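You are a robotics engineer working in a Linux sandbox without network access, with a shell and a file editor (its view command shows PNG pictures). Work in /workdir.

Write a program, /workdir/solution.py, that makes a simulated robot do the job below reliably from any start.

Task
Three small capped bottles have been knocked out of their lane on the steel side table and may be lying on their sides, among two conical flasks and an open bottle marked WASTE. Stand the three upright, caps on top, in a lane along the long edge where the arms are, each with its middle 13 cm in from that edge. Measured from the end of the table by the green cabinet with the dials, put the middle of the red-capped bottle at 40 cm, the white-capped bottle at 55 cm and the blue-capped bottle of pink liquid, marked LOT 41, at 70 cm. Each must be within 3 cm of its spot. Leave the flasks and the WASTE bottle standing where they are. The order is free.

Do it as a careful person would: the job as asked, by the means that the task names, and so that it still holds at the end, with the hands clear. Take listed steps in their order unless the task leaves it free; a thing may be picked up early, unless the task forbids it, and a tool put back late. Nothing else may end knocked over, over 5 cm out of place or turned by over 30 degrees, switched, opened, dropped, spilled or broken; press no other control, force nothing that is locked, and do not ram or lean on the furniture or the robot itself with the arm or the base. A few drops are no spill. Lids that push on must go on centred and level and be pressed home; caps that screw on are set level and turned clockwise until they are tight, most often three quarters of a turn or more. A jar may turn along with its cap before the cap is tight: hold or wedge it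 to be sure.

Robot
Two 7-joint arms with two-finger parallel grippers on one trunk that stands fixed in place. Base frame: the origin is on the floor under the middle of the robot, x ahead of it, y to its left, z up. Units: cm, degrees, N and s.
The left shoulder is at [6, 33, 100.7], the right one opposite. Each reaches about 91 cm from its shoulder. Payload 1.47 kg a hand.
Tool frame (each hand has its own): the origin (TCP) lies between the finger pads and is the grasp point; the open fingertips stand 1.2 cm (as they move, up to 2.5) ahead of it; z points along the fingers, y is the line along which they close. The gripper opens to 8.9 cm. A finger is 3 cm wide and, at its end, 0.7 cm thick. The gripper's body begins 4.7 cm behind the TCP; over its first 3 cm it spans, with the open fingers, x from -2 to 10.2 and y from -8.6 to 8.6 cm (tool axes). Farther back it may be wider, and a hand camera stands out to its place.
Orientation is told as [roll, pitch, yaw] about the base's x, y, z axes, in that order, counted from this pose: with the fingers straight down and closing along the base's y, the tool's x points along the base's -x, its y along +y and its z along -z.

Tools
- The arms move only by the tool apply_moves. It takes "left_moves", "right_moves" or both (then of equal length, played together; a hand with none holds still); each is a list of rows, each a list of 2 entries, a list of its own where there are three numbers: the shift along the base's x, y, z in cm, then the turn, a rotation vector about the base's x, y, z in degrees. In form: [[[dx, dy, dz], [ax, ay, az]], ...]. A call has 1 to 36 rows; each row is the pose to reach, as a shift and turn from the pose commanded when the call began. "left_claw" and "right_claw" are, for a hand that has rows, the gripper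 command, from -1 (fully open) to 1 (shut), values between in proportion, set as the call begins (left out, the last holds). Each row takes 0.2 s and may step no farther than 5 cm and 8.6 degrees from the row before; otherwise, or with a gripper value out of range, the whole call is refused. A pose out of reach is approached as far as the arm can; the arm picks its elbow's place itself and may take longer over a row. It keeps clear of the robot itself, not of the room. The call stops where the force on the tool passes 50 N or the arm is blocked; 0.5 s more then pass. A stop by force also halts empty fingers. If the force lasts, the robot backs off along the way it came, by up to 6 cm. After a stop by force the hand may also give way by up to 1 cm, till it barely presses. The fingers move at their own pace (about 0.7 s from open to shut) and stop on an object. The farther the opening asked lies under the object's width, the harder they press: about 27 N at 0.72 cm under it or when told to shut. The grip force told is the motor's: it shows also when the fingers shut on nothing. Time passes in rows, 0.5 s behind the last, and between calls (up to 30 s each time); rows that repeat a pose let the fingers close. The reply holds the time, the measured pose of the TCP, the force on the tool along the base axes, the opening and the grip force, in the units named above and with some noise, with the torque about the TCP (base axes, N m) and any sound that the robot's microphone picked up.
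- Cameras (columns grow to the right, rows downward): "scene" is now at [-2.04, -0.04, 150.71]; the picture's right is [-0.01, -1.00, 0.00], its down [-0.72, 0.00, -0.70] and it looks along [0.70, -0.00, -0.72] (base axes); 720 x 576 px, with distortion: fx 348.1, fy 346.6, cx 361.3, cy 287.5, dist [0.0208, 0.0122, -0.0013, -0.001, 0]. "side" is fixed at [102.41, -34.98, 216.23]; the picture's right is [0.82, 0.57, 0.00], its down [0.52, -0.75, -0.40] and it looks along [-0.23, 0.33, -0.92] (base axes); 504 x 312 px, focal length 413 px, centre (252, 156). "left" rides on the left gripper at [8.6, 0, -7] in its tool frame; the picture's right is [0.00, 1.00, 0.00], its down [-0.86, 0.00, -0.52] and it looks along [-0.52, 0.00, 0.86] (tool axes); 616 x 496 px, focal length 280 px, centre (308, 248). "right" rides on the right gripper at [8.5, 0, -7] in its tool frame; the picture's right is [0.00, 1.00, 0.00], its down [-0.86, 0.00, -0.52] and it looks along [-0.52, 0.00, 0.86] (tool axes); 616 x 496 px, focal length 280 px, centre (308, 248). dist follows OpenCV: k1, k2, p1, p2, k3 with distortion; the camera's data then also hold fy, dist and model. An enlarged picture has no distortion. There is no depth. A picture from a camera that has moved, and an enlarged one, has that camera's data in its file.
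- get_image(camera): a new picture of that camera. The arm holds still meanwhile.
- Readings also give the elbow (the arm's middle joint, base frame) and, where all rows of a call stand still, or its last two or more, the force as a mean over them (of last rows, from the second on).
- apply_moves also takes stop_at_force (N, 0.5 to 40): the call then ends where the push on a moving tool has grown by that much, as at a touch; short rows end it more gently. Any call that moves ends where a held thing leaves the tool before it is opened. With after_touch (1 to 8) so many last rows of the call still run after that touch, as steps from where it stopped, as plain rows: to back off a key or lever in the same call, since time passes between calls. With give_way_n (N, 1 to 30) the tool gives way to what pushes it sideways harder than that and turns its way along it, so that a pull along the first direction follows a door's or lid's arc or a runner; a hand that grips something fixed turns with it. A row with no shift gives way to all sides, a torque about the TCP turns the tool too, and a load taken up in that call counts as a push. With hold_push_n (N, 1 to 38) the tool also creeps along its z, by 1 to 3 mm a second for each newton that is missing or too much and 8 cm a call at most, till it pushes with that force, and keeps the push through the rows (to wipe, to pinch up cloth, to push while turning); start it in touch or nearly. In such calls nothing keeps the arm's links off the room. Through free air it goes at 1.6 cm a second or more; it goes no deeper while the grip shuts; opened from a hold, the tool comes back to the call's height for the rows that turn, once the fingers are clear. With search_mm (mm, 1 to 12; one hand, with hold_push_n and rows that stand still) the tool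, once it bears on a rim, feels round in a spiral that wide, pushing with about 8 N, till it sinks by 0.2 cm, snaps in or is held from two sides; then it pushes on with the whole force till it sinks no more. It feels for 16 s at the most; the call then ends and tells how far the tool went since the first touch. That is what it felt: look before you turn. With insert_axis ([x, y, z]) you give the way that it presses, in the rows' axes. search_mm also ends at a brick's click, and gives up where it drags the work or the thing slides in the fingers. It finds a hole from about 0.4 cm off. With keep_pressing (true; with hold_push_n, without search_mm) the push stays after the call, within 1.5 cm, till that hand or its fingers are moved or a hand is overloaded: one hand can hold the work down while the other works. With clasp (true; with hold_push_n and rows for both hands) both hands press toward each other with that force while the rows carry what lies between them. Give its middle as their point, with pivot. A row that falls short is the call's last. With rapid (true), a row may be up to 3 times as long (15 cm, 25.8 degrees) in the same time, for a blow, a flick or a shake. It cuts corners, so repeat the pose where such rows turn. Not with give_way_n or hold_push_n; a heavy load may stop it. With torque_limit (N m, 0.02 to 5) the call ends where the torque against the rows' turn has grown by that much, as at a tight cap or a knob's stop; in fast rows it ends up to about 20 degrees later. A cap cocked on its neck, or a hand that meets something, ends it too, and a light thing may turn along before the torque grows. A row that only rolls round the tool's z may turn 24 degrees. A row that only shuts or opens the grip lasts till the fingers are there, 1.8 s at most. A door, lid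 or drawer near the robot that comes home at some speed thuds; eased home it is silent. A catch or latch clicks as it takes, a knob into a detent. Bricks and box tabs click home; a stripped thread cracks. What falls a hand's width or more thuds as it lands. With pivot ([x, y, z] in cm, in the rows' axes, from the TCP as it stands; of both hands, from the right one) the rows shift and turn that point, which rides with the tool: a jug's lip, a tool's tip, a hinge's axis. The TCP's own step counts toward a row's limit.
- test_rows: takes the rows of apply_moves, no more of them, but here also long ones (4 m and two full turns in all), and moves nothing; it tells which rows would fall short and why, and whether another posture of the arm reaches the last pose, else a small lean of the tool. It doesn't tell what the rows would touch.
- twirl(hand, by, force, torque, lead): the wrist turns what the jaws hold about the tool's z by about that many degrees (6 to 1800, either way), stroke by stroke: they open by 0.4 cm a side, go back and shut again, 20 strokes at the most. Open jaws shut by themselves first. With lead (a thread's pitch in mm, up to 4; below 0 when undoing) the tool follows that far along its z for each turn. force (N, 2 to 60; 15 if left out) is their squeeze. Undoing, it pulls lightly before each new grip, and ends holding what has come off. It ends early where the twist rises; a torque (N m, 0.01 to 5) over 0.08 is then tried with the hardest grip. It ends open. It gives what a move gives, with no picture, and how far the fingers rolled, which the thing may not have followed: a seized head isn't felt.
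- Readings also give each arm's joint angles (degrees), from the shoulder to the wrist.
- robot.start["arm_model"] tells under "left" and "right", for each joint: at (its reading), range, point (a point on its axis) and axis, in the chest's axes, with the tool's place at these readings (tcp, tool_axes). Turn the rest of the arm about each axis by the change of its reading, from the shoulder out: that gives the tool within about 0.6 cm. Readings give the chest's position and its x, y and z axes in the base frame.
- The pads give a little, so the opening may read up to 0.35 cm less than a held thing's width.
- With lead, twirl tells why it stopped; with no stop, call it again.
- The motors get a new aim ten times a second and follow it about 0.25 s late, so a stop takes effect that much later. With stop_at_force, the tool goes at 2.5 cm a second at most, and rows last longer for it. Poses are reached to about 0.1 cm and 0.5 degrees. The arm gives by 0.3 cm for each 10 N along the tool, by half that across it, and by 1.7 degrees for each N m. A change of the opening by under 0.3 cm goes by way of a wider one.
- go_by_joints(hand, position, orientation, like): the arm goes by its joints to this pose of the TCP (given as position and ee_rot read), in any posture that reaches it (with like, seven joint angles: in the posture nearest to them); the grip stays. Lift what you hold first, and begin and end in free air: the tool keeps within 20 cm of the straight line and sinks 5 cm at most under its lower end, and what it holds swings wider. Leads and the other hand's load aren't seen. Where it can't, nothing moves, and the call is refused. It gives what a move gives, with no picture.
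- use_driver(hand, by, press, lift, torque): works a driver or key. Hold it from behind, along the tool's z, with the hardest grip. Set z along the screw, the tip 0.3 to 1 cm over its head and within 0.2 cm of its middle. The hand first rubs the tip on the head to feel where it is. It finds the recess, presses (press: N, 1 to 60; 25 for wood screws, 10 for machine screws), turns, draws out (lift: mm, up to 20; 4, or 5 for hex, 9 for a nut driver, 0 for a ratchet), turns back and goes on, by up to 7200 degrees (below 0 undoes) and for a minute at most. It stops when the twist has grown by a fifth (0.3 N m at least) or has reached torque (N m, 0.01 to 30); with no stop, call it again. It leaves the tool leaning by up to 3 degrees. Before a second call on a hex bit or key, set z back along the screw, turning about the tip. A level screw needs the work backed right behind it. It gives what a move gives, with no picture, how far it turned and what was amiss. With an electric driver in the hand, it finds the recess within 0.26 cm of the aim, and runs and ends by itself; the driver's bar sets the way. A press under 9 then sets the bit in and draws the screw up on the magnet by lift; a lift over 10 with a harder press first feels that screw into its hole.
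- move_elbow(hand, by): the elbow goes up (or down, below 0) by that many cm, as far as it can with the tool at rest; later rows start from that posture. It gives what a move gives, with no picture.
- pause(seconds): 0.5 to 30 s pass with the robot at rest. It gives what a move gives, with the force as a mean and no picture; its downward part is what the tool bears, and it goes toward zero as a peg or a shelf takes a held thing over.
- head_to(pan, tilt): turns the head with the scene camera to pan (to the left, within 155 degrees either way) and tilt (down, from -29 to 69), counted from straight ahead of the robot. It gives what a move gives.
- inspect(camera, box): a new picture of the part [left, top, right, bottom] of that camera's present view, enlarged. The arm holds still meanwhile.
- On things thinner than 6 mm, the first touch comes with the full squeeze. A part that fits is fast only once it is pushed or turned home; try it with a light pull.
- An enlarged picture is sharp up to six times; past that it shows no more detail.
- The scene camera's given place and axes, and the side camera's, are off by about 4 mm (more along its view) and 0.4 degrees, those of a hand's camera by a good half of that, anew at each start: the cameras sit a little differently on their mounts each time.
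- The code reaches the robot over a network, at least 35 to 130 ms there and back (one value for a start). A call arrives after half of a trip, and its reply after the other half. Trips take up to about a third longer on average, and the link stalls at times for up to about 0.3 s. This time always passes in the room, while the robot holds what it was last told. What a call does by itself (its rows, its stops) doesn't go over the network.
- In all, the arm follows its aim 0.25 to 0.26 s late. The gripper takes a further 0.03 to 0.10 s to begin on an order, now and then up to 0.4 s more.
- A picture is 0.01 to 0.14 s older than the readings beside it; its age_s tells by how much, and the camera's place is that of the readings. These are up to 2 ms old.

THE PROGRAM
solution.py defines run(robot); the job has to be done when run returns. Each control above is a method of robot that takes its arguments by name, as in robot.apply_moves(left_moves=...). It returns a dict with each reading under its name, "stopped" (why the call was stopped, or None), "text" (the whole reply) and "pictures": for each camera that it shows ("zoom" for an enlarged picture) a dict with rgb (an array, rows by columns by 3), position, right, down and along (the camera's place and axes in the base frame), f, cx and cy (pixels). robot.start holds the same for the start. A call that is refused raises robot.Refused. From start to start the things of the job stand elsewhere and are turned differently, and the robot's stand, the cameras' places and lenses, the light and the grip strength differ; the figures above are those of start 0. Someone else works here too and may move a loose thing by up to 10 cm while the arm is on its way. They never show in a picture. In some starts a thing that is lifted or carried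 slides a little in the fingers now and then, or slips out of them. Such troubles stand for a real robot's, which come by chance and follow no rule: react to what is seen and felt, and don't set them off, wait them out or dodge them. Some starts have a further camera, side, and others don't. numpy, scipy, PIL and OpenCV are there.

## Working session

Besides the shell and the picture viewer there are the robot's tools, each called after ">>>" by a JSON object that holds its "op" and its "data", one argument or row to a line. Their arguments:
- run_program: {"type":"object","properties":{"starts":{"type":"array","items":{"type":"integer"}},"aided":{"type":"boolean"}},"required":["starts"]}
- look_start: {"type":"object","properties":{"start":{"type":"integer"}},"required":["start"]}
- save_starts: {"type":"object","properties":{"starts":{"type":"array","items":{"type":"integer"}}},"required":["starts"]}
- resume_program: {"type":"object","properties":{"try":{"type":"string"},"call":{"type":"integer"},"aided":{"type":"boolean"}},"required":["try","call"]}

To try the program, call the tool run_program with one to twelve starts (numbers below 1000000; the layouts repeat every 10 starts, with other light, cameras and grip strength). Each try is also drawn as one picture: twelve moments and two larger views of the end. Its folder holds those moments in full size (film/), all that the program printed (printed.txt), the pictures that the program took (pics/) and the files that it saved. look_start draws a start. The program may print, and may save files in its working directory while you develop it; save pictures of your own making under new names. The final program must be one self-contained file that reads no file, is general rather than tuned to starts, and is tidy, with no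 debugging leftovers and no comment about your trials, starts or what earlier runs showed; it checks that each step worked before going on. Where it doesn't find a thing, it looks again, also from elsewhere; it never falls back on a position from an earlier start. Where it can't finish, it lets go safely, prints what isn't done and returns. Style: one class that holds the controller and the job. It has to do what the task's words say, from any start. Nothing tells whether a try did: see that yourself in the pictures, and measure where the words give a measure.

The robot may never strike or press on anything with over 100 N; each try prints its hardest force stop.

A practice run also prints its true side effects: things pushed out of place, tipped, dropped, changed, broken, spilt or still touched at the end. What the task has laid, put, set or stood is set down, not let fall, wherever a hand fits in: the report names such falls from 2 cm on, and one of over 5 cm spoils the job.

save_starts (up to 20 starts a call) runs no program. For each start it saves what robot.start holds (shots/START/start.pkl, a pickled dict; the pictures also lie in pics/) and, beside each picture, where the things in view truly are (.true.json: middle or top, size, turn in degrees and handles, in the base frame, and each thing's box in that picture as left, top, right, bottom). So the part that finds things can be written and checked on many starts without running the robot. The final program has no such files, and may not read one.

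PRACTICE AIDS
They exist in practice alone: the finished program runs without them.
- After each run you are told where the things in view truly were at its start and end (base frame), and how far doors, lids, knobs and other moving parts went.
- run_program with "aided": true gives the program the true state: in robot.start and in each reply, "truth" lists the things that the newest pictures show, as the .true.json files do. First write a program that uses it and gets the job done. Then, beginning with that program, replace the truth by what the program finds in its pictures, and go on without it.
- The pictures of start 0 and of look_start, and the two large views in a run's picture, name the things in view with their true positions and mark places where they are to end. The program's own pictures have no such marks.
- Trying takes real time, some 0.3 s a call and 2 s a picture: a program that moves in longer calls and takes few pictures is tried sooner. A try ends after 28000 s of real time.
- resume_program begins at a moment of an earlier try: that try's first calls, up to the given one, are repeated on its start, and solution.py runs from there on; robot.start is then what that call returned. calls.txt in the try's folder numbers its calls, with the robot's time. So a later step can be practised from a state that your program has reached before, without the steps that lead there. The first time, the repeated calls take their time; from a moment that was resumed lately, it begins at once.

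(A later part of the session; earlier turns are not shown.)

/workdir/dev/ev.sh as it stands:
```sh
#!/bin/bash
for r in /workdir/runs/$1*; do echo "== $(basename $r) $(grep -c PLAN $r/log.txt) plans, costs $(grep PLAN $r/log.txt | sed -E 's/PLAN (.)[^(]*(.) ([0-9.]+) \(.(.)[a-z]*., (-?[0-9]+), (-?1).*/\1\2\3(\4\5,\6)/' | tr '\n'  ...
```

>>> {"op": "run_program", "data": {
  "starts": [463456,574567,685678,796789,807890,918901,29012,730123,641854,552965,463076,374187]
}}

```text
start 463456: the program ran to its end; ended at 143 s after 95 calls; force stops 0; side effects: none; picture: runs/018_start463456/film.png
truly, at the start (base frame, cm): pure water bottle middle [70.3, -12.2, 88.1], turned 91.0 degrees; side table top top [85.0, -5.0, 85.0], turned 180.0 degrees; sample bottle middle [73.7, 4.5, 87.8], turned 90.0 degrees; standard bottle middle [70.5, -29.1, 87.8], turned 91.0 degrees
truly, at the end (base frame, cm): pure water bottle middle [59.7, -5.3, 91.4], turned 92.0 degrees; side table top top [85.0, -5.0, 85.0], turned 180.0 degrees; sample bottle middle [59.7, 8.7, 90.6], turned -116.0 degrees; standard bottle middle [60.1, -21.2, 90.6], turned 90.0 degrees; bottle cap middle [60.1, -21.2, 95.7], turned 90.0 degrees; bottle cap middle [59.7, 8.7, 95.7], turned -116.0 degrees; bottle cap middle [59.7, -5.3, 97.2], turned 92.0 degrees; conical flask middle [80.7, -29.3, 92.2], turned -177.0 degrees

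start 574567: the program ran to its end; ended at 144 s after 92 calls; force stops 0; side effects: none; picture: runs/018_start574567/film.png
truly, at the start (base frame, cm): pure water bottle middle [75.3, -8.8, 88.1], turned 91.0 degrees; side table top top [90.0, 5.0, 85.0], turned 180.0 degrees; sample bottle middle [78.8, 7.5, 87.8], turned 90.0 degrees; standard bottle middle [75.5, -26.7, 87.8], turned 90.0 degrees
truly, at the end (base frame, cm): pure water bottle middle [65.2, 4.4, 91.4], turned 69.0 degrees; side table top top [90.0, 5.0, 85.0], turned 180.0 degrees; sample bottle middle [65.0, 18.7, 90.6], turned -101.0 degrees; standard bottle middle [65.1, -10.5, 90.6], turned 82.0 degrees; bottle cap middle [65.0, 18.7, 95.7], turned -101.0 degrees; bottle cap middle [65.1, -10.5, 95.7], turned 82.0 degrees; bottle cap middle [65.2, 4.4, 97.2], turned 69.0 degrees

start 685678: the program ran to its end; ended at 143 s after 91 calls; force stops 0; side effects: none; picture: runs/018_start685678/film.png
truly, at the start (base frame, cm): pure water bottle middle [70.3, -9.7, 88.1], turned 91.0 degrees; side table top top [85.0, 0.0, 85.0], turned 180.0 degrees; sample bottle middle [73.8, 6.9, 87.7], turned 88.0 degrees; standard bottle middle [70.5, -27.1, 87.8], turned 90.0 degrees
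truly, at the end (base frame, cm): pure water bottle middle [60.1, -1.2, 91.4], turned 90.0 degrees; side table top top [85.0, 0.0, 85.0], turned 180.0 degrees; sample bottle middle [60.1, 13.9, 90.6], turned -120.0 degrees; standard bottle middle [60.2, -16.2, 90.6], turned 82.0 degrees; bottle cap middle [60.2, -16.2, 95.7], turned 82.0 degrees; bottle cap middle [60.1, 13.9, 95.7], turned -120.0 degrees; bottle cap middle [60.1, -1.2, 97.2], turned 90.0 degrees; conical flask middle [80.3, -26.5, 92.2], turned 180.0 degrees

start 796789: the program ran to its end; ended at 151 s after 93 calls; force stops 0; side effects: none; picture: runs/018_start796789/film.png
truly, at the start (base frame, cm): pure water bottle middle [75.3, -5.3, 88.1], turned 91.0 degrees; side table top top [90.0, 0.0, 85.0], turned 180.0 degrees; sample bottle middle [78.8, 8.3, 87.8], turned 90.0 degrees; standard bottle middle [75.5, -21.3, 87.8], turned 90.0 degrees
truly, at the end (base frame, cm): pure water bottle middle [65.0, -1.2, 91.4], turned 20.0 degrees; side table top top [90.0, 0.0, 85.0], turned 180.0 degrees; sample bottle middle [65.1, 14.2, 90.6], turned 166.0 degrees; standard bottle middle [65.1, -16.1, 90.6], turned 71.0 degrees; bottle cap middle [65.1, -16.1, 95.7], turned 71.0 degrees; bottle cap middle [65.1, 14.2, 95.7], turned 166.0 degrees; bottle cap middle [65.0, -1.2, 97.2], turned 20.0 degrees

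start 807890: the program ran to its end; ended at 146 s after 90 calls; force stops 0; side effects: none; picture: runs/018_start807890/film.png
truly, at the start (base frame, cm): pure water bottle middle [62.9, -1.6, 88.1], turned 91.0 degrees; side table top top [85.0, 0.0, 85.0], turned 180.0 degrees; sample bottle middle [66.4, 16.5, 87.8], turned 90.0 degrees; standard bottle middle [63.1, -17.6, 87.8], turned 90.0 degrees; bottle cap middle [61.4, 16.5, 87.8], turned 90.0 degrees; bottle cap middle [58.1, -17.6, 87.8], turned 90.0 degrees
truly, at the end (base frame, cm): pure water bottle middle [60.2, -1.0, 91.4], turned -115.0 degrees; side table top top [85.0, 0.0, 85.0], turned 180.0 degrees; sample bottle middle [60.3, 14.0, 90.6], turned -114.0 degrees; standard bottle middle [60.4, -16.1, 90.6], turned 71.0 degrees; bottle cap middle [60.4, -16.1, 95.7], turned 71.0 degrees; bottle cap middle [60.3, 14.0, 95.7], turned -114.0 degrees; bottle cap middle [60.2, -1.0, 97.2], turned -115.0 degrees; conical flask middle [72.9, -17.0, 92.2], turned 180.0 degrees; conical flask middle [76.2, 17.0, 92.2], turned 180.0 degrees

start 918901: the program ran to its end; ended at 138 s after 90 calls; force stops 0; side effects: none; picture: runs/018_start918901/film.png
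truly, at the start (base frame, cm): pure water bottle middle [70.3, 11.6, 88.1], turned 91.0 degrees; side table top top [85.0, 5.0, 85.0], turned 180.0 degrees; sample bottle middle [73.8, 28.6, 87.8], turned 90.0 degrees; standard bottle middle [70.5, -4.8, 87.8], turned 90.0 degrees
truly, at the end (base frame, cm): pure water bottle middle [60.0, 3.6, 91.4], turned -139.0 degrees; side table top top [85.0, 5.0, 85.0], turned 180.0 degrees; sample bottle middle [60.0, 18.4, 90.6], turned -120.0 degrees; standard bottle middle [59.9, -10.5, 90.6], turned 90.0 degrees; bottle cap middle [60.0, 18.4, 95.7], turned -120.0 degrees; bottle cap middle [59.9, -10.5, 95.7], turned 90.0 degrees; bottle cap middle [60.0, 3.6, 97.2], turned -139.0 degrees

start 29012: the program ran to its end; ended at 148 s after 91 calls; force stops 0; side effects: none; picture: runs/018_start29012/film.png
truly, at the start (base frame, cm): pure water bottle middle [63.5, -1.5, 88.1], turned 91.0 degrees; side table top top [85.0, 0.0, 85.0], turned 180.0 degrees; sample bottle middle [67.0, 16.5, 87.8], turned 90.0 degrees; standard bottle middle [63.7, -17.6, 87.8], turned 90.0 degrees; bottle cap middle [58.7, -17.6, 87.8], turned 90.0 degrees
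truly, at the end (base frame, cm): pure water bottle middle [59.9, -1.6, 91.4], turned 16.0 degrees; side table top top [85.0, 0.0, 85.0], turned 180.0 degrees; sample bottle middle [60.1, 14.0, 90.6], turned -116.0 degrees; standard bottle middle [59.9, -16.4, 90.6], turned 26.0 degrees; bottle cap middle [59.9, -16.4, 95.7], turned 26.0 degrees; bottle cap middle [60.1, 14.0, 95.7], turned -116.0 degrees; bottle cap middle [59.9, -1.6, 97.2], turned 16.0 degrees; conical flask middle [73.5, -17.0, 92.2], turned 180.0 degrees; conical flask middle [76.8, 17.0, 92.2], turned 180.0 degrees

start 730123: the program ran to its end; ended at 179 s after 112 calls; force stops 0; side effects: none; picture: runs/018_start730123/film.png
truly, at the start (base frame, cm): pure water bottle middle [66.9, -1.2, 88.1], turned 91.0 degrees; side table top top [85.0, 0.0, 85.0], turned -180.0 degrees; sample bottle middle [70.3, 16.7, 87.8], turned 90.0 degrees; standard bottle middle [67.1, -17.6, 87.8], turned 90.0 degrees; bottle cap middle [61.1, -1.2, 88.1], turned 91.0 degrees; bottle cap middle [65.3, 16.7, 87.8], turned 90.0 degrees
truly, at the end (base frame, cm): pure water bottle middle [60.2, -1.0, 91.4], turned -134.0 degrees; side table top top [85.0, 0.0, 85.0], turned -180.0 degrees; sample bottle middle [60.3, 13.9, 90.6], turned -115.0 degrees; standard bottle middle [60.4, -16.5, 90.6], turned 93.0 degrees; bottle cap middle [60.4, -16.5, 95.7], turned 93.0 degrees; bottle cap middle [60.3, 13.9, 95.7], turned -115.0 degrees; bottle cap middle [60.2, -1.0, 97.2], turned -134.0 degrees; conical flask middle [76.9, -17.0, 92.2], turned 180.0 degrees

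start 641854: the program ran to its end; ended at 145 s after 91 calls; force stops 0; side effects: none; picture: runs/018_start641854/film.png
truly, at the start (base frame, cm): pure water bottle middle [70.3, -13.8, 88.1], turned 91.0 degrees; side table top top [85.0, 0.0, 85.0], turned -180.0 degrees; sample bottle middle [73.8, 2.2, 87.7], turned 88.0 degrees; standard bottle middle [70.5, -31.8, 87.8], turned 90.0 degrees
truly, at the end (base frame, cm): pure water bottle middle [60.6, -1.5, 91.4], turned 86.0 degrees; side table top top [85.0, 0.0, 85.0], turned -180.0 degrees; sample bottle middle [60.5, 14.2, 90.6], turned -119.0 degrees; standard bottle middle [60.4, -16.2, 90.6], turned 66.0 degrees; bottle cap middle [60.4, -16.2, 95.7], turned 66.0 degrees; bottle cap middle [60.5, 14.2, 95.7], turned -119.0 degrees; bottle cap middle [60.6, -1.5, 97.2], turned 86.0 degrees; conical flask middle [80.3, -31.2, 92.2], turned 180.0 degrees

start 552965: the program ran to its end; ended at 188 s after 115 calls; force stops 0; side effects: none; picture: runs/018_start552965/film.png
truly, at the start (base frame, cm): pure water bottle middle [75.3, -14.0, 88.1], turned 91.0 degrees; side table top top [90.0, 5.0, 85.0], turned 180.0 degrees; sample bottle middle [78.8, 3.7, 87.7], turned 88.0 degrees; standard bottle middle [75.5, -30.2, 87.8], turned 90.0 degrees
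truly, at the end (base frame, cm): pure water bottle middle [65.4, 4.7, 91.4], turned 30.0 degrees; side table top top [90.0, 5.0, 85.0], turned 180.0 degrees; sample bottle middle [65.0, 18.9, 90.6], turned -112.0 degrees; standard bottle middle [65.2, -9.9, 90.6], turned 66.0 degrees; bottle cap middle [65.0, 18.9, 95.7], turned -112.0 degrees; bottle cap middle [65.2, -9.9, 95.7], turned 66.0 degrees; bottle cap middle [65.4, 4.7, 97.2], turned 30.0 degrees

start 463076: the program ran to its end; ended at 142 s after 99 calls; force stops 0; side effects: none; picture: runs/018_start463076/film.png
truly, at the start (base frame, cm): pure water bottle middle [70.3, -12.2, 88.1], turned 91.0 degrees; side table top top [85.0, -5.0, 85.0], turned 180.0 degrees; sample bottle middle [73.7, 4.5, 87.8], turned 90.0 degrees; standard bottle middle [70.5, -29.1, 87.8], turned 91.0 degrees
truly, at the end (base frame, cm): pure water bottle middle [60.0, -5.8, 91.4], turned 91.0 degrees; side table top top [85.0, -5.0, 85.0], turned 180.0 degrees; sample bottle middle [60.2, 9.2, 90.6], turned -119.0 degrees; standard bottle middle [60.1, -20.9, 90.6], turned 82.0 degrees; bottle cap middle [60.1, -20.9, 95.7], turned 82.0 degrees; bottle cap middle [60.2, 9.2, 95.7], turned -119.0 degrees; bottle cap middle [60.0, -5.8, 97.2], turned 91.0 degrees; conical flask middle [80.4, -29.1, 92.2], turned -180.0 degrees

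start 374187: the program ran to its end; ended at 145 s after 92 calls; force stops 0; side effects: none; picture: runs/018_start374187/film.png
truly, at the start (base frame, cm): pure water bottle middle [75.3, -8.8, 88.1], turned 91.0 degrees; side table top top [90.0, 5.0, 85.0], turned 180.0 degrees; sample bottle middle [78.8, 7.5, 87.8], turned 90.0 degrees; standard bottle middle [75.5, -26.7, 87.8], turned 90.0 degrees
truly, at the end (base frame, cm): pure water bottle middle [65.0, 4.2, 91.4], turned 68.0 degrees; side table top top [90.0, 5.0, 85.0], turned 180.0 degrees; sample bottle middle [64.9, 18.6, 90.6], turned -100.0 degrees; standard bottle middle [65.0, -10.7, 90.6], turned 81.0 degrees; bottle cap middle [64.9, 18.6, 95.7], turned -100.0 degrees; bottle cap middle [65.0, -10.7, 95.7], turned 81.0 degrees; bottle cap middle [65.0, 4.2, 97.2], turned 68.0 degrees
```

```bash
cd /workdir/dev && ./ev.sh 018
```

```text
== 018_start29012 3 plans, costs b^1.9(l25,1) w^1.2(r25,1) r^4.6(r25,1)  touches 3 heads 1 elbows 0
== 018_start374187 3 plans, costs b^2.9(l25,1) w^3.0(r25,1) r^7.8(r25,1)  touches 3 heads 1 elbows 0
== 018_start463076 3 plans, costs b^1.8(l25,1) w^2.2(r25,1) r^8.8(r25,1)  touches 3 heads 1 elbows 0
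EVENT slid [-0.23  0.99 -1.22] 5.2
EVENT slid [ 0.08 -0.48 -1.46] 0.8
== 018_start463456 3 plans, costs b^1.8(l25,1) w^2.2(r25,1) r^8.0(r25,1)  touches 3 heads 1 elbows 0
== 018_start552965 4 plans, costs b^2.9(l25,1) b^1.8(l35,1) w^4.0(r25,1) r^10.0(r25,1)  touches 3 heads 1 elbows 0
  test_rows left hand would fall short: row 6, 7, 8 (row 6: the arm is stretched; short by 1.5 cm and 0.0 degrees; another posture of the arm reaches the last pose)
EVENT failure ('blue', 'left', 25, 1)
EVENT slid [ 0.35  0.78 -0.65] 1.4
  49.0 apply l [65.1, 14.4, 93.3] w 0.0 g 20.4 Fz 1.0 J [10, 43, 2, 61, 15, 88, -126] E [29, 29, 118] !! stopped in row 9 (left hand): the held thing left the tool; the commanded pose is now the measured one
== 018_start574567 3 plans, costs b^2.8(l25,1) w^3.0(r25,1) r^7.3(r25,1)  touches 3 heads 1 elbows 0
== 018_start641854 3 plans, costs b^2.1(l25,1) w^2.9(r25,1) r^9.7(r25,1)  touches 3 heads 1 elbows 0
EVENT off [0.07 0.15 0.  ] 4.0
== 018_start685678 3 plans, costs b^1.9(l25,1) w^2.2(r25,1) r^6.4(r25,1)  touches 3 heads 1 elbows 0
== 018_start730123 4 plans, costs r^2.5(r25,1) r^1.4(r35,1) w^1.3(l25,1) b^2.0(l25,1)  touches 3 heads 1 elbows 0
EVENT failure ('red', 'right', 25, 1)
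EVENT moved flask[82.2, 17.4, 91.8]^
  49.1 apply r [64.0, -17.1, 94.4] w 0.0 g 16.7 Fz 0.8 J [6, 40, 4, 64, 14, 90, -129] E [29, -31, 120] !! stopped in row 3 (right hand): the held thing left the tool; the commanded pose is now the measured one
  50.7 apply r [66.4, -19.5, 101.6] w 0.0 g 16.2 Fz -0.8 J [4, 58, 6, 21, 13, 114, -125] E [34, -30, 112] !! right hand out of reach, approached as far as the arm can: row 5 (row 5: the arm is stretched; short by 1.0 cm and 0.0 degrees)
== 018_start796789 3 plans, costs b^2.5(l25,1) w^2.4(r25,1) r^5.0(r25,1)  touches 3 heads 1 elbows 0
== 018_start807890 3 plans, costs r^4.5(r25,1) w^1.1(l25,1) b^1.9(l25,1)  touches 3 heads 1 elbows 0
== 018_start918901 3 plans, costs r^1.5(r25,1) w^2.0(l25,1) b^5.6(l25,1)  touches 3 heads 1 elbows 0
```

```bash
cd /workdir; ls; ls dev; cat dev/build.sh; ls runs | tail -30
```

```text
__pycache__
dev
pics
runs
shots
solution.py
start0
bak1
bak2
base.py
build.sh
cmp.py
core.py
devtail.py
ev.sh
mont.py
p1_head.py
p2_vision.py
p3_plan.py
p4_ctrl.py
p4_look.py
p4_planm.py
p5_job.py
run_collect.py
run_logged.py
run_look.py
run_stress.py
show.py
t_all.py
t_find.py
t_grip.py
t_held.py
t_mc.py
t_near.py
t_plan.py
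t_swing.py
t_table.py
t_table2.py
t_table3.py
util.py
v1.py
v2.py
#!/bin/bash
# usage: build.sh [dev-run-file]
cd /workdir/dev
python3 - "$@" <<'PY'
import sys,os
top=[open(f).read().strip('\n') for f in ('p1_head.py','p2_vision.py','p3_plan.py')]
cls=[open(f).read().strip('\n') for f in ('p4_ctrl.py','p4_look.py','p4_planm.py','p5_job.py') if os.path.exists(f)]
s='\n\n\n'.join([t for t in top if t]+['\n\n'.join(cls)])+'\n'
open('core.py','w').write(s)
if len(sys.argv)>1: s+=open('devtail.py').read()+open(sys.argv[1]).read()
else: s+='\n\ndef run(robot):\n    BottleLane(robot).run()\n'
open('../solution.py','w').write(s)
PY
python3 -m py_compile ../solution.py; wc -l core.py
016_start1617
016_start2122
016_start3001
016_start3005
016_start3103
016_start3106
017_start107896
017_start118907
017_start129018
017_start130129
017_start241234
017_start352345
017_start41230
017_start52341
017_start63452
017_start74563
017_start85674
017_start96785
018_start29012
018_start374187
018_start463076
018_start463456
018_start552965
018_start574567
018_start641854
018_start685678
018_start730123
018_start796789
018_start807890
018_start918901
```

```bash
cd /workdir; cat runs/018_start730123/log.txt | head -200
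```

```text
  2.7 go_by l [46.0, 31.0, 115.7] w 8.87 g 0.1 Fz -0.5 J [-18, -44, -1, 149, 75, 54, -94] E [-10, 28, 125]
  4.9 go_by r [46.0, -31.0, 115.7] w 8.89 g 0.1 Fz 0.0 J [-18, -45, -1, 149, 75, 54, -93] E [-10, -28, 125]
  6.0 head_ r [46.0, -31.0, 115.7] w 8.89 g 0.1 Fz -0.7 J [-18, -45, -1, 149, 74, 54, -93] E [-10, -28, 125]
TABLE (array([ 47.33, -56.32,  84.57]), np.float64(0.11))
 SEEN table 
   saved g000_table
 SEEN survey red[67.1, -17.2, 87.4][-1.0, -0.05, 0.0] 0.63; blue[70.4, 16.7, 87.4][-1.0, -0.03, 0.0] 0.63; waste[82.5, 0.1, 92.7]^ 0.36; white[66.9, -1.1, 87.7][-1.0, -0.04, 0.0] 0.35; flask[76.9, -16.7, 91.8]^ 0.33; flask[80.3, 16.8, 91.8]^ 0.32
   saved g001_survey
PLAN red[60.3, -16.3, 90.4]^ 2.5 ('right', 25, 1, -5, 8.9) 17 92.3
  36.3 go_by r [62.9, -17.0, 109.6] w 8.89 g 0.0 Fz -0.2 J [12, 4, 6, 100, -11, 53, -155] E [13, -31, 130]
  37.6 apply r [63.0, -17.0, 96.7] w 8.89 g 0.0 Fz 0.2 J [12, 9, 5, 115, -18, 34, -147] E [15, -30, 129]
 SEEN near blue[70.5, 16.6, 87.4][-1.0, -0.01, 0.0] 0.43; waste[82.9, -0.1, 92.7]^ 0.26; white[67.2, -1.3, 87.7][-1.0, -0.02, 0.0] 0.31; flask[78.0, -17.2, 91.8]^ 0.16; flask[80.3, 16.8, 91.8]^ 0.26; red[67.6, -17.9, 87.4][-1.0, -0.02, 0.0] 0.69
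   saved g002_near
  test_rows every row is in reach
  43.8 apply r [67.7, -18.0, 87.6] w 8.89 g 0.0 Fz 0.8 J [16, 24, -2, 110, -17, 24, -147] E [22, -29, 125]
  45.2 apply r [67.7, -17.9, 87.6] w 5.37 g 21.8 Fz 0.0 J [16, 24, -2, 110, -17, 24, -147] E [22, -29, 125]
 SEEN grip red[67.4, -18.2, 87.4][-1.0, 0.08, 0.01] 0.50
   saved g003_grip
 hold [-0.27 -0.23  0.03] 0.6
  47.9 apply r [64.2, -17.2, 93.2] w 0.0 g 16.1 Fz 15.8 J [6, 40, 4, 66, 15, 87, -130] E [29, -31, 120]
  test_rows every row is in reach
  test_rows every row is in reach
  49.1 apply r [64.0, -17.1, 94.4] w 0.0 g 16.7 Fz 0.8 J [6, 40, 4, 64, 14, 90, -129] E [29, -31, 120] !! stopped in row 3 (right hand): the held thing left the tool; the commanded pose is now the measured one
  50.7 apply r [66.4, -19.5, 101.6] w 0.0 g 16.2 Fz -0.8 J [4, 58, 6, 21, 13, 114, -125] E [34, -30, 112] !! right hand out of reach, approached as far as the arm can: row 5 (row 5: the arm is stretched; short by 1.0 cm and 0.0 degrees)
  52.4 apply r [66.3, -19.5, 101.6] w 8.88 g 0.0 Fz 0.1 J [4, 58, 6, 21, 13, 114, -125] E [33, -30, 112]
EVENT failure ('red', 'right', 25, 1)
  55.6 go_by r [46.0, -31.0, 115.7] w 8.88 g 0.1 Fz 0.2 J [-18, -45, -1, 149, 74, 54, -93] E [-10, -28, 125]
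 SEEN survey red[63.5, -15.6, 87.4][-0.75, 0.66, 0.0] 0.70; blue[70.4, 16.7, 87.4][-1.0, -0.03, 0.0] 0.63; waste[82.5, 0.1, 92.7]^ 0.36; white[66.9, -1.1, 87.7][-1.0, -0.04, 0.0] 0.34; flask[77.0, -16.6, 91.8]^ 0.38; flask[80.1, 16.8, 91.8]^ 0.31
   saved g004_survey
PLAN red[60.3, -16.3, 90.4]^ 1.4 ('right', 35, 1, 0, 8.9) 14 92.3
  82.3 go_by r [59.2, -11.8, 109.5] w 8.88 g 0.1 Fz -0.4 J [35, 9, 0, 93, -36, 72, -95] E [14, -28, 129]
  83.7 apply r [59.1, -11.9, 96.0] w 8.88 g 0.2 Fz 0.1 J [33, 13, -1, 108, -42, 55, -82] E [16, -27, 128]
 SEEN near blue[70.5, 16.6, 87.4][-1.0, -0.02, 0.0] 0.43; waste[82.5, -0.3, 92.7]^ 0.19; white[67.1, -1.4, 87.7][-1.0, -0.01, 0.0] 0.26; flask[77.4, -17.5, 91.8]^ 0.22; flask[80.3, 16.8, 91.8]^ 0.25; red[63.7, -16.5, 87.4][-0.74, 0.67, 0.0] 0.70
   saved g005_near
  test_rows every row is in reach
  89.8 apply r [63.8, -16.4, 87.7] w 8.88 g 0.0 Fz -0.1 J [28, 24, -4, 108, -46, 44, -81] E [21, -26, 125]
  91.2 apply r [63.8, -16.4, 87.7] w 5.36 g 21.8 Fz 2.7 J [28, 24, -4, 108, -46, 44, -81] E [21, -26, 125]
 SEEN grip red[63.7, -16.2, 87.5][-0.77, 0.63, 0.0] 0.58
   saved g006_grip
 hold [-0.06  0.14  0.04] 2.3
  93.6 apply r [62.2, -16.6, 91.9] w 5.36 g 21.8 Fz -2.5 J [7, 27, 8, 88, 5, 68, -112] E [24, -30, 124]
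  95.7 apply r [60.3, -16.6, 91.6] w 5.36 g 21.6 Fz -1.4 J [-14, 36, 16, 89, 42, 81, -124] E [27, -37, 122]
 SEEN held red[60.2, -16.6, 91.6]^ 0.67
   saved g007_held
 hold [ 0.02 -0.3   0.09] 0.1
  98.8 apply r [60.3, -16.5, 90.1] w 5.36 g 22.1 Fz 1.0 J [-12, 37, 14, 89, 44, 80, -126] E [27, -36, 121] !! TOUCH
  100.0 apply r [60.3, -16.5, 90.1] w 8.89 g 0.1 Fz -0.7 J [-12, 37, 14, 89, 44, 80, -126] E [27, -36, 121]
  test_rows every row is in reach
  test_rows every row is in reach
  101.6 apply r [62.8, -24.3, 96.0] w 8.89 g 0.0 Fz 0.3 J [-18, 40, 12, 74, 40, 94, -122] E [28, -39, 120]
  103.0 apply r [61.4, -24.0, 109.5] w 8.89 g 0.0 Fz -0.1 J [-20, 34, 15, 63, 42, 106, -110] E [25, -39, 122]
  105.4 go_by r [46.0, -31.0, 115.7] w 8.89 g 0.2 Fz 1.4 J [-18, -45, -1, 149, 75, 54, -94] E [-10, -28, 125]
 SEEN survey red[60.5, -16.3, 90.4]^ 0.70; blue[70.4, 16.7, 87.4][-1.0, -0.02, 0.0] 0.63; waste[82.6, 0.1, 92.7]^ 0.36; white[66.8, -1.1, 87.7][-1.0, -0.02, 0.0] 0.34; flask[76.9, -16.7, 91.8]^ 0.38; flask[80.2, 16.7, 91.8]^ 0.32
   saved g008_survey
PLAN white[60.2, -1.3, 91.1]^ 1.3 ('left', 25, 1, 0, 8.9) 22 92.9
  120.7 go_by l [62.8, -1.2, 109.6] w 8.87 g 0.0 Fz 0.5 J [34, 22, 2, 75, -18, 64, -138] E [19, 24, 126]
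  122.0 apply l [62.9, -1.2, 97.0] w 8.87 g 0.1 Fz 0.9 J [33, 24, 2, 93, -22, 45, -131] E [20, 24, 125]
 SEEN near red[60.5, -16.2, 90.4]^ 0.49; blue[70.6, 16.4, 87.4][-1.0, -0.04, 0.0] 0.51; waste[82.9, 0.1, 92.7]^ 0.26; flask[77.1, -16.8, 91.8]^ 0.37; flask[80.1, 16.4, 91.8]^ 0.15; white[67.3, -1.2, 87.7][-1.0, -0.01, 0.0] 0.42
   saved g009_near
  test_rows every row is in reach
  128.4 apply l [67.5, -1.2, 87.4] w 8.87 g 0.0 Fz 0.2 J [32, 38, -1, 87, -22, 36, -132] E [25, 21, 121]
  130.6 apply l [67.4, -1.2, 87.6] w 5.91 g 21.7 Fz 2.6 J [32, 37, -1, 87, -22, 36, -132] E [25, 22, 121]
 SEEN grip white[67.2, -1.0, 87.5][-1.0, -0.04, 0.0] 0.21
   saved g010_grip
 hold [-0.01  0.2  -0.1 ] 1.2
  133.9 apply l [61.1, -1.2, 91.9] w 5.91 g 22.0 Fz -4.0 J [25, 44, 6, 62, 6, 79, -116] E [28, 22, 118]
  136.6 apply l [60.1, -1.3, 92.2] w 5.91 g 21.5 Fz -2.5 J [0, 31, 20, 102, 73, 54, -124] E [25, 31, 123]
 SEEN held white[60.1, -1.0, 91.9][0.0, 0.02, 1.0] 0.31
   saved g011_held
 hold [-0.    0.36 -0.45] 1.3
  139.4 apply l [60.2, -1.2, 91.2] w 5.91 g 21.9 Fz -3.2 J [0, 32, 19, 102, 73, 54, -124] E [26, 31, 123] !! TOUCH
  140.6 apply l [60.2, -1.2, 91.2] w 8.89 g 0.0 Fz 0.2 J [0, 32, 19, 102, 73, 54, -124] E [26, 31, 123]
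  test_rows every row is in reach
  test_rows every row is in reach
  142.6 apply l [60.2, 7.8, 95.4] w 8.89 g 0.0 Fz 0.0 J [-8, 24, 16, 106, 68, 65, -123] E [23, 34, 125]
  144.1 apply l [60.1, 7.8, 109.6] w 8.89 g 0.0 Fz 0.3 J [-9, 14, 16, 98, 64, 73, -107] E [18, 34, 128]
  146.0 go_by l [46.0, 31.0, 115.6] w 8.89 g 0.1 Fz 0.0 J [-18, -45, -1, 149, 75, 54, -94] E [-10, 28, 125]
 SEEN survey red[60.5, -16.3, 90.4]^ 0.70; blue[70.4, 16.7, 87.4][-1.0, -0.03, 0.0] 0.63; waste[82.6, 0.1, 92.7]^ 0.37; white[60.3, -0.8, 91.1]^ 0.40; flask[76.9, -16.7, 91.8]^ 0.37; flask[80.1, 16.8, 91.8]^ 0.31
   saved g012_survey
PLAN blue[60.2, 13.7, 90.4]^ 2.0 ('left', 25, 1, 5, 8.9) 17 92.3
  155.2 go_by l [66.3, 16.3, 109.6] w 8.89 g 0.1 Fz 0.1 J [15, 12, 4, 90, -14, 57, -149] E [17, 30, 128]
  156.7 apply l [66.2, 16.3, 96.7] w 8.89 g 0.0 Fz -0.2 J [19, 15, -1, 106, -16, 37, -145] E [18, 29, 128]
 SEEN near red[60.5, -16.2, 90.4]^ 0.47; waste[82.7, 0.0, 92.7]^ 0.34; white[60.2, -0.9, 91.1]^ 0.26; flask[77.0, -16.6, 91.8]^ 0.28; flask[82.2, 17.4, 91.8]^ 0.18; blue[70.8, 16.7, 87.4][-1.0, 0.0, 0.0] 0.70
   saved g013_near
EVENT moved flask[82.2, 17.4, 91.8]^
  test_rows every row is in reach
  162.9 apply l [71.0, 16.6, 87.7] w 8.89 g 0.1 Fz -1.0 J [17, 30, -2, 100, -17, 27, -146] E [24, 27, 123]
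  164.3 apply l [71.0, 16.6, 87.7] w 5.37 g 21.7 Fz 1.5 J [17, 30, -1, 100, -17, 27, -146] E [24, 27, 123]
 SEEN grip blue[70.9, 16.7, 87.3][-0.99, -0.1, -0.01] 0.50
   saved g014_grip
 hold [ 0.02  0.12 -0.16] 1.2
  167.1 apply l [65.5, 15.3, 92.0] w 5.37 g 21.9 Fz -1.8 J [7, 46, 6, 59, 14, 89, -127] E [30, 30, 117]
  169.2 apply l [60.3, 14.1, 91.5] w 5.37 g 22.0 Fz -2.2 J [-12, 34, 12, 96, 58, 79, -128] E [26, 36, 122]
 SEEN held blue[60.1, 13.5, 91.5][-0.01, -0.07, 1.0] 0.68
   saved g015_held
 hold [-0.11 -0.3  -0.13] 3.8
  171.9 apply l [60.3, 14.0, 90.3] w 5.37 g 21.7 Fz -0.3 J [-11, 36, 12, 96, 58, 78, -129] E [27, 36, 122] !! TOUCH
  173.3 apply l [60.2, 14.1, 90.3] w 8.87 g 0.0 Fz -1.0 J [-12, 35, 12, 96, 58, 78, -129] E [27, 36, 122]
  test_rows every row is in reach
  test_rows every row is in reach
  175.1 apply l [61.8, 23.0, 94.6] w 8.87 g 0.2 Fz 0.4 J [-18, 36, 10, 87, 53, 90, -126] E [26, 39, 121]
  176.7 apply l [61.8, 22.9, 109.5] w 8.87 g 0.1 Fz 1.1 J [-20, 29, 12, 76, 54, 100, -111] E [24, 39, 124]
  178.9 go_by l [46.0, 31.0, 115.7] w 8.87 g 0.1 Fz -0.3 J [-18, -44, -1, 148, 74, 54, -94] E [-10, 28, 125]
 SEEN survey red[60.5, -16.3, 90.4]^ 0.70; blue[60.3, 13.9, 90.4]^ 0.74; waste[82.6, 0.1, 92.7]^ 0.37; white[60.3, -0.9, 91.1]^ 0.39; flask[80.1, 16.9, 91.8]^ 0.40; flask[77.0, -16.8, 91.8]^ 0.38
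   saved g016_survey
```

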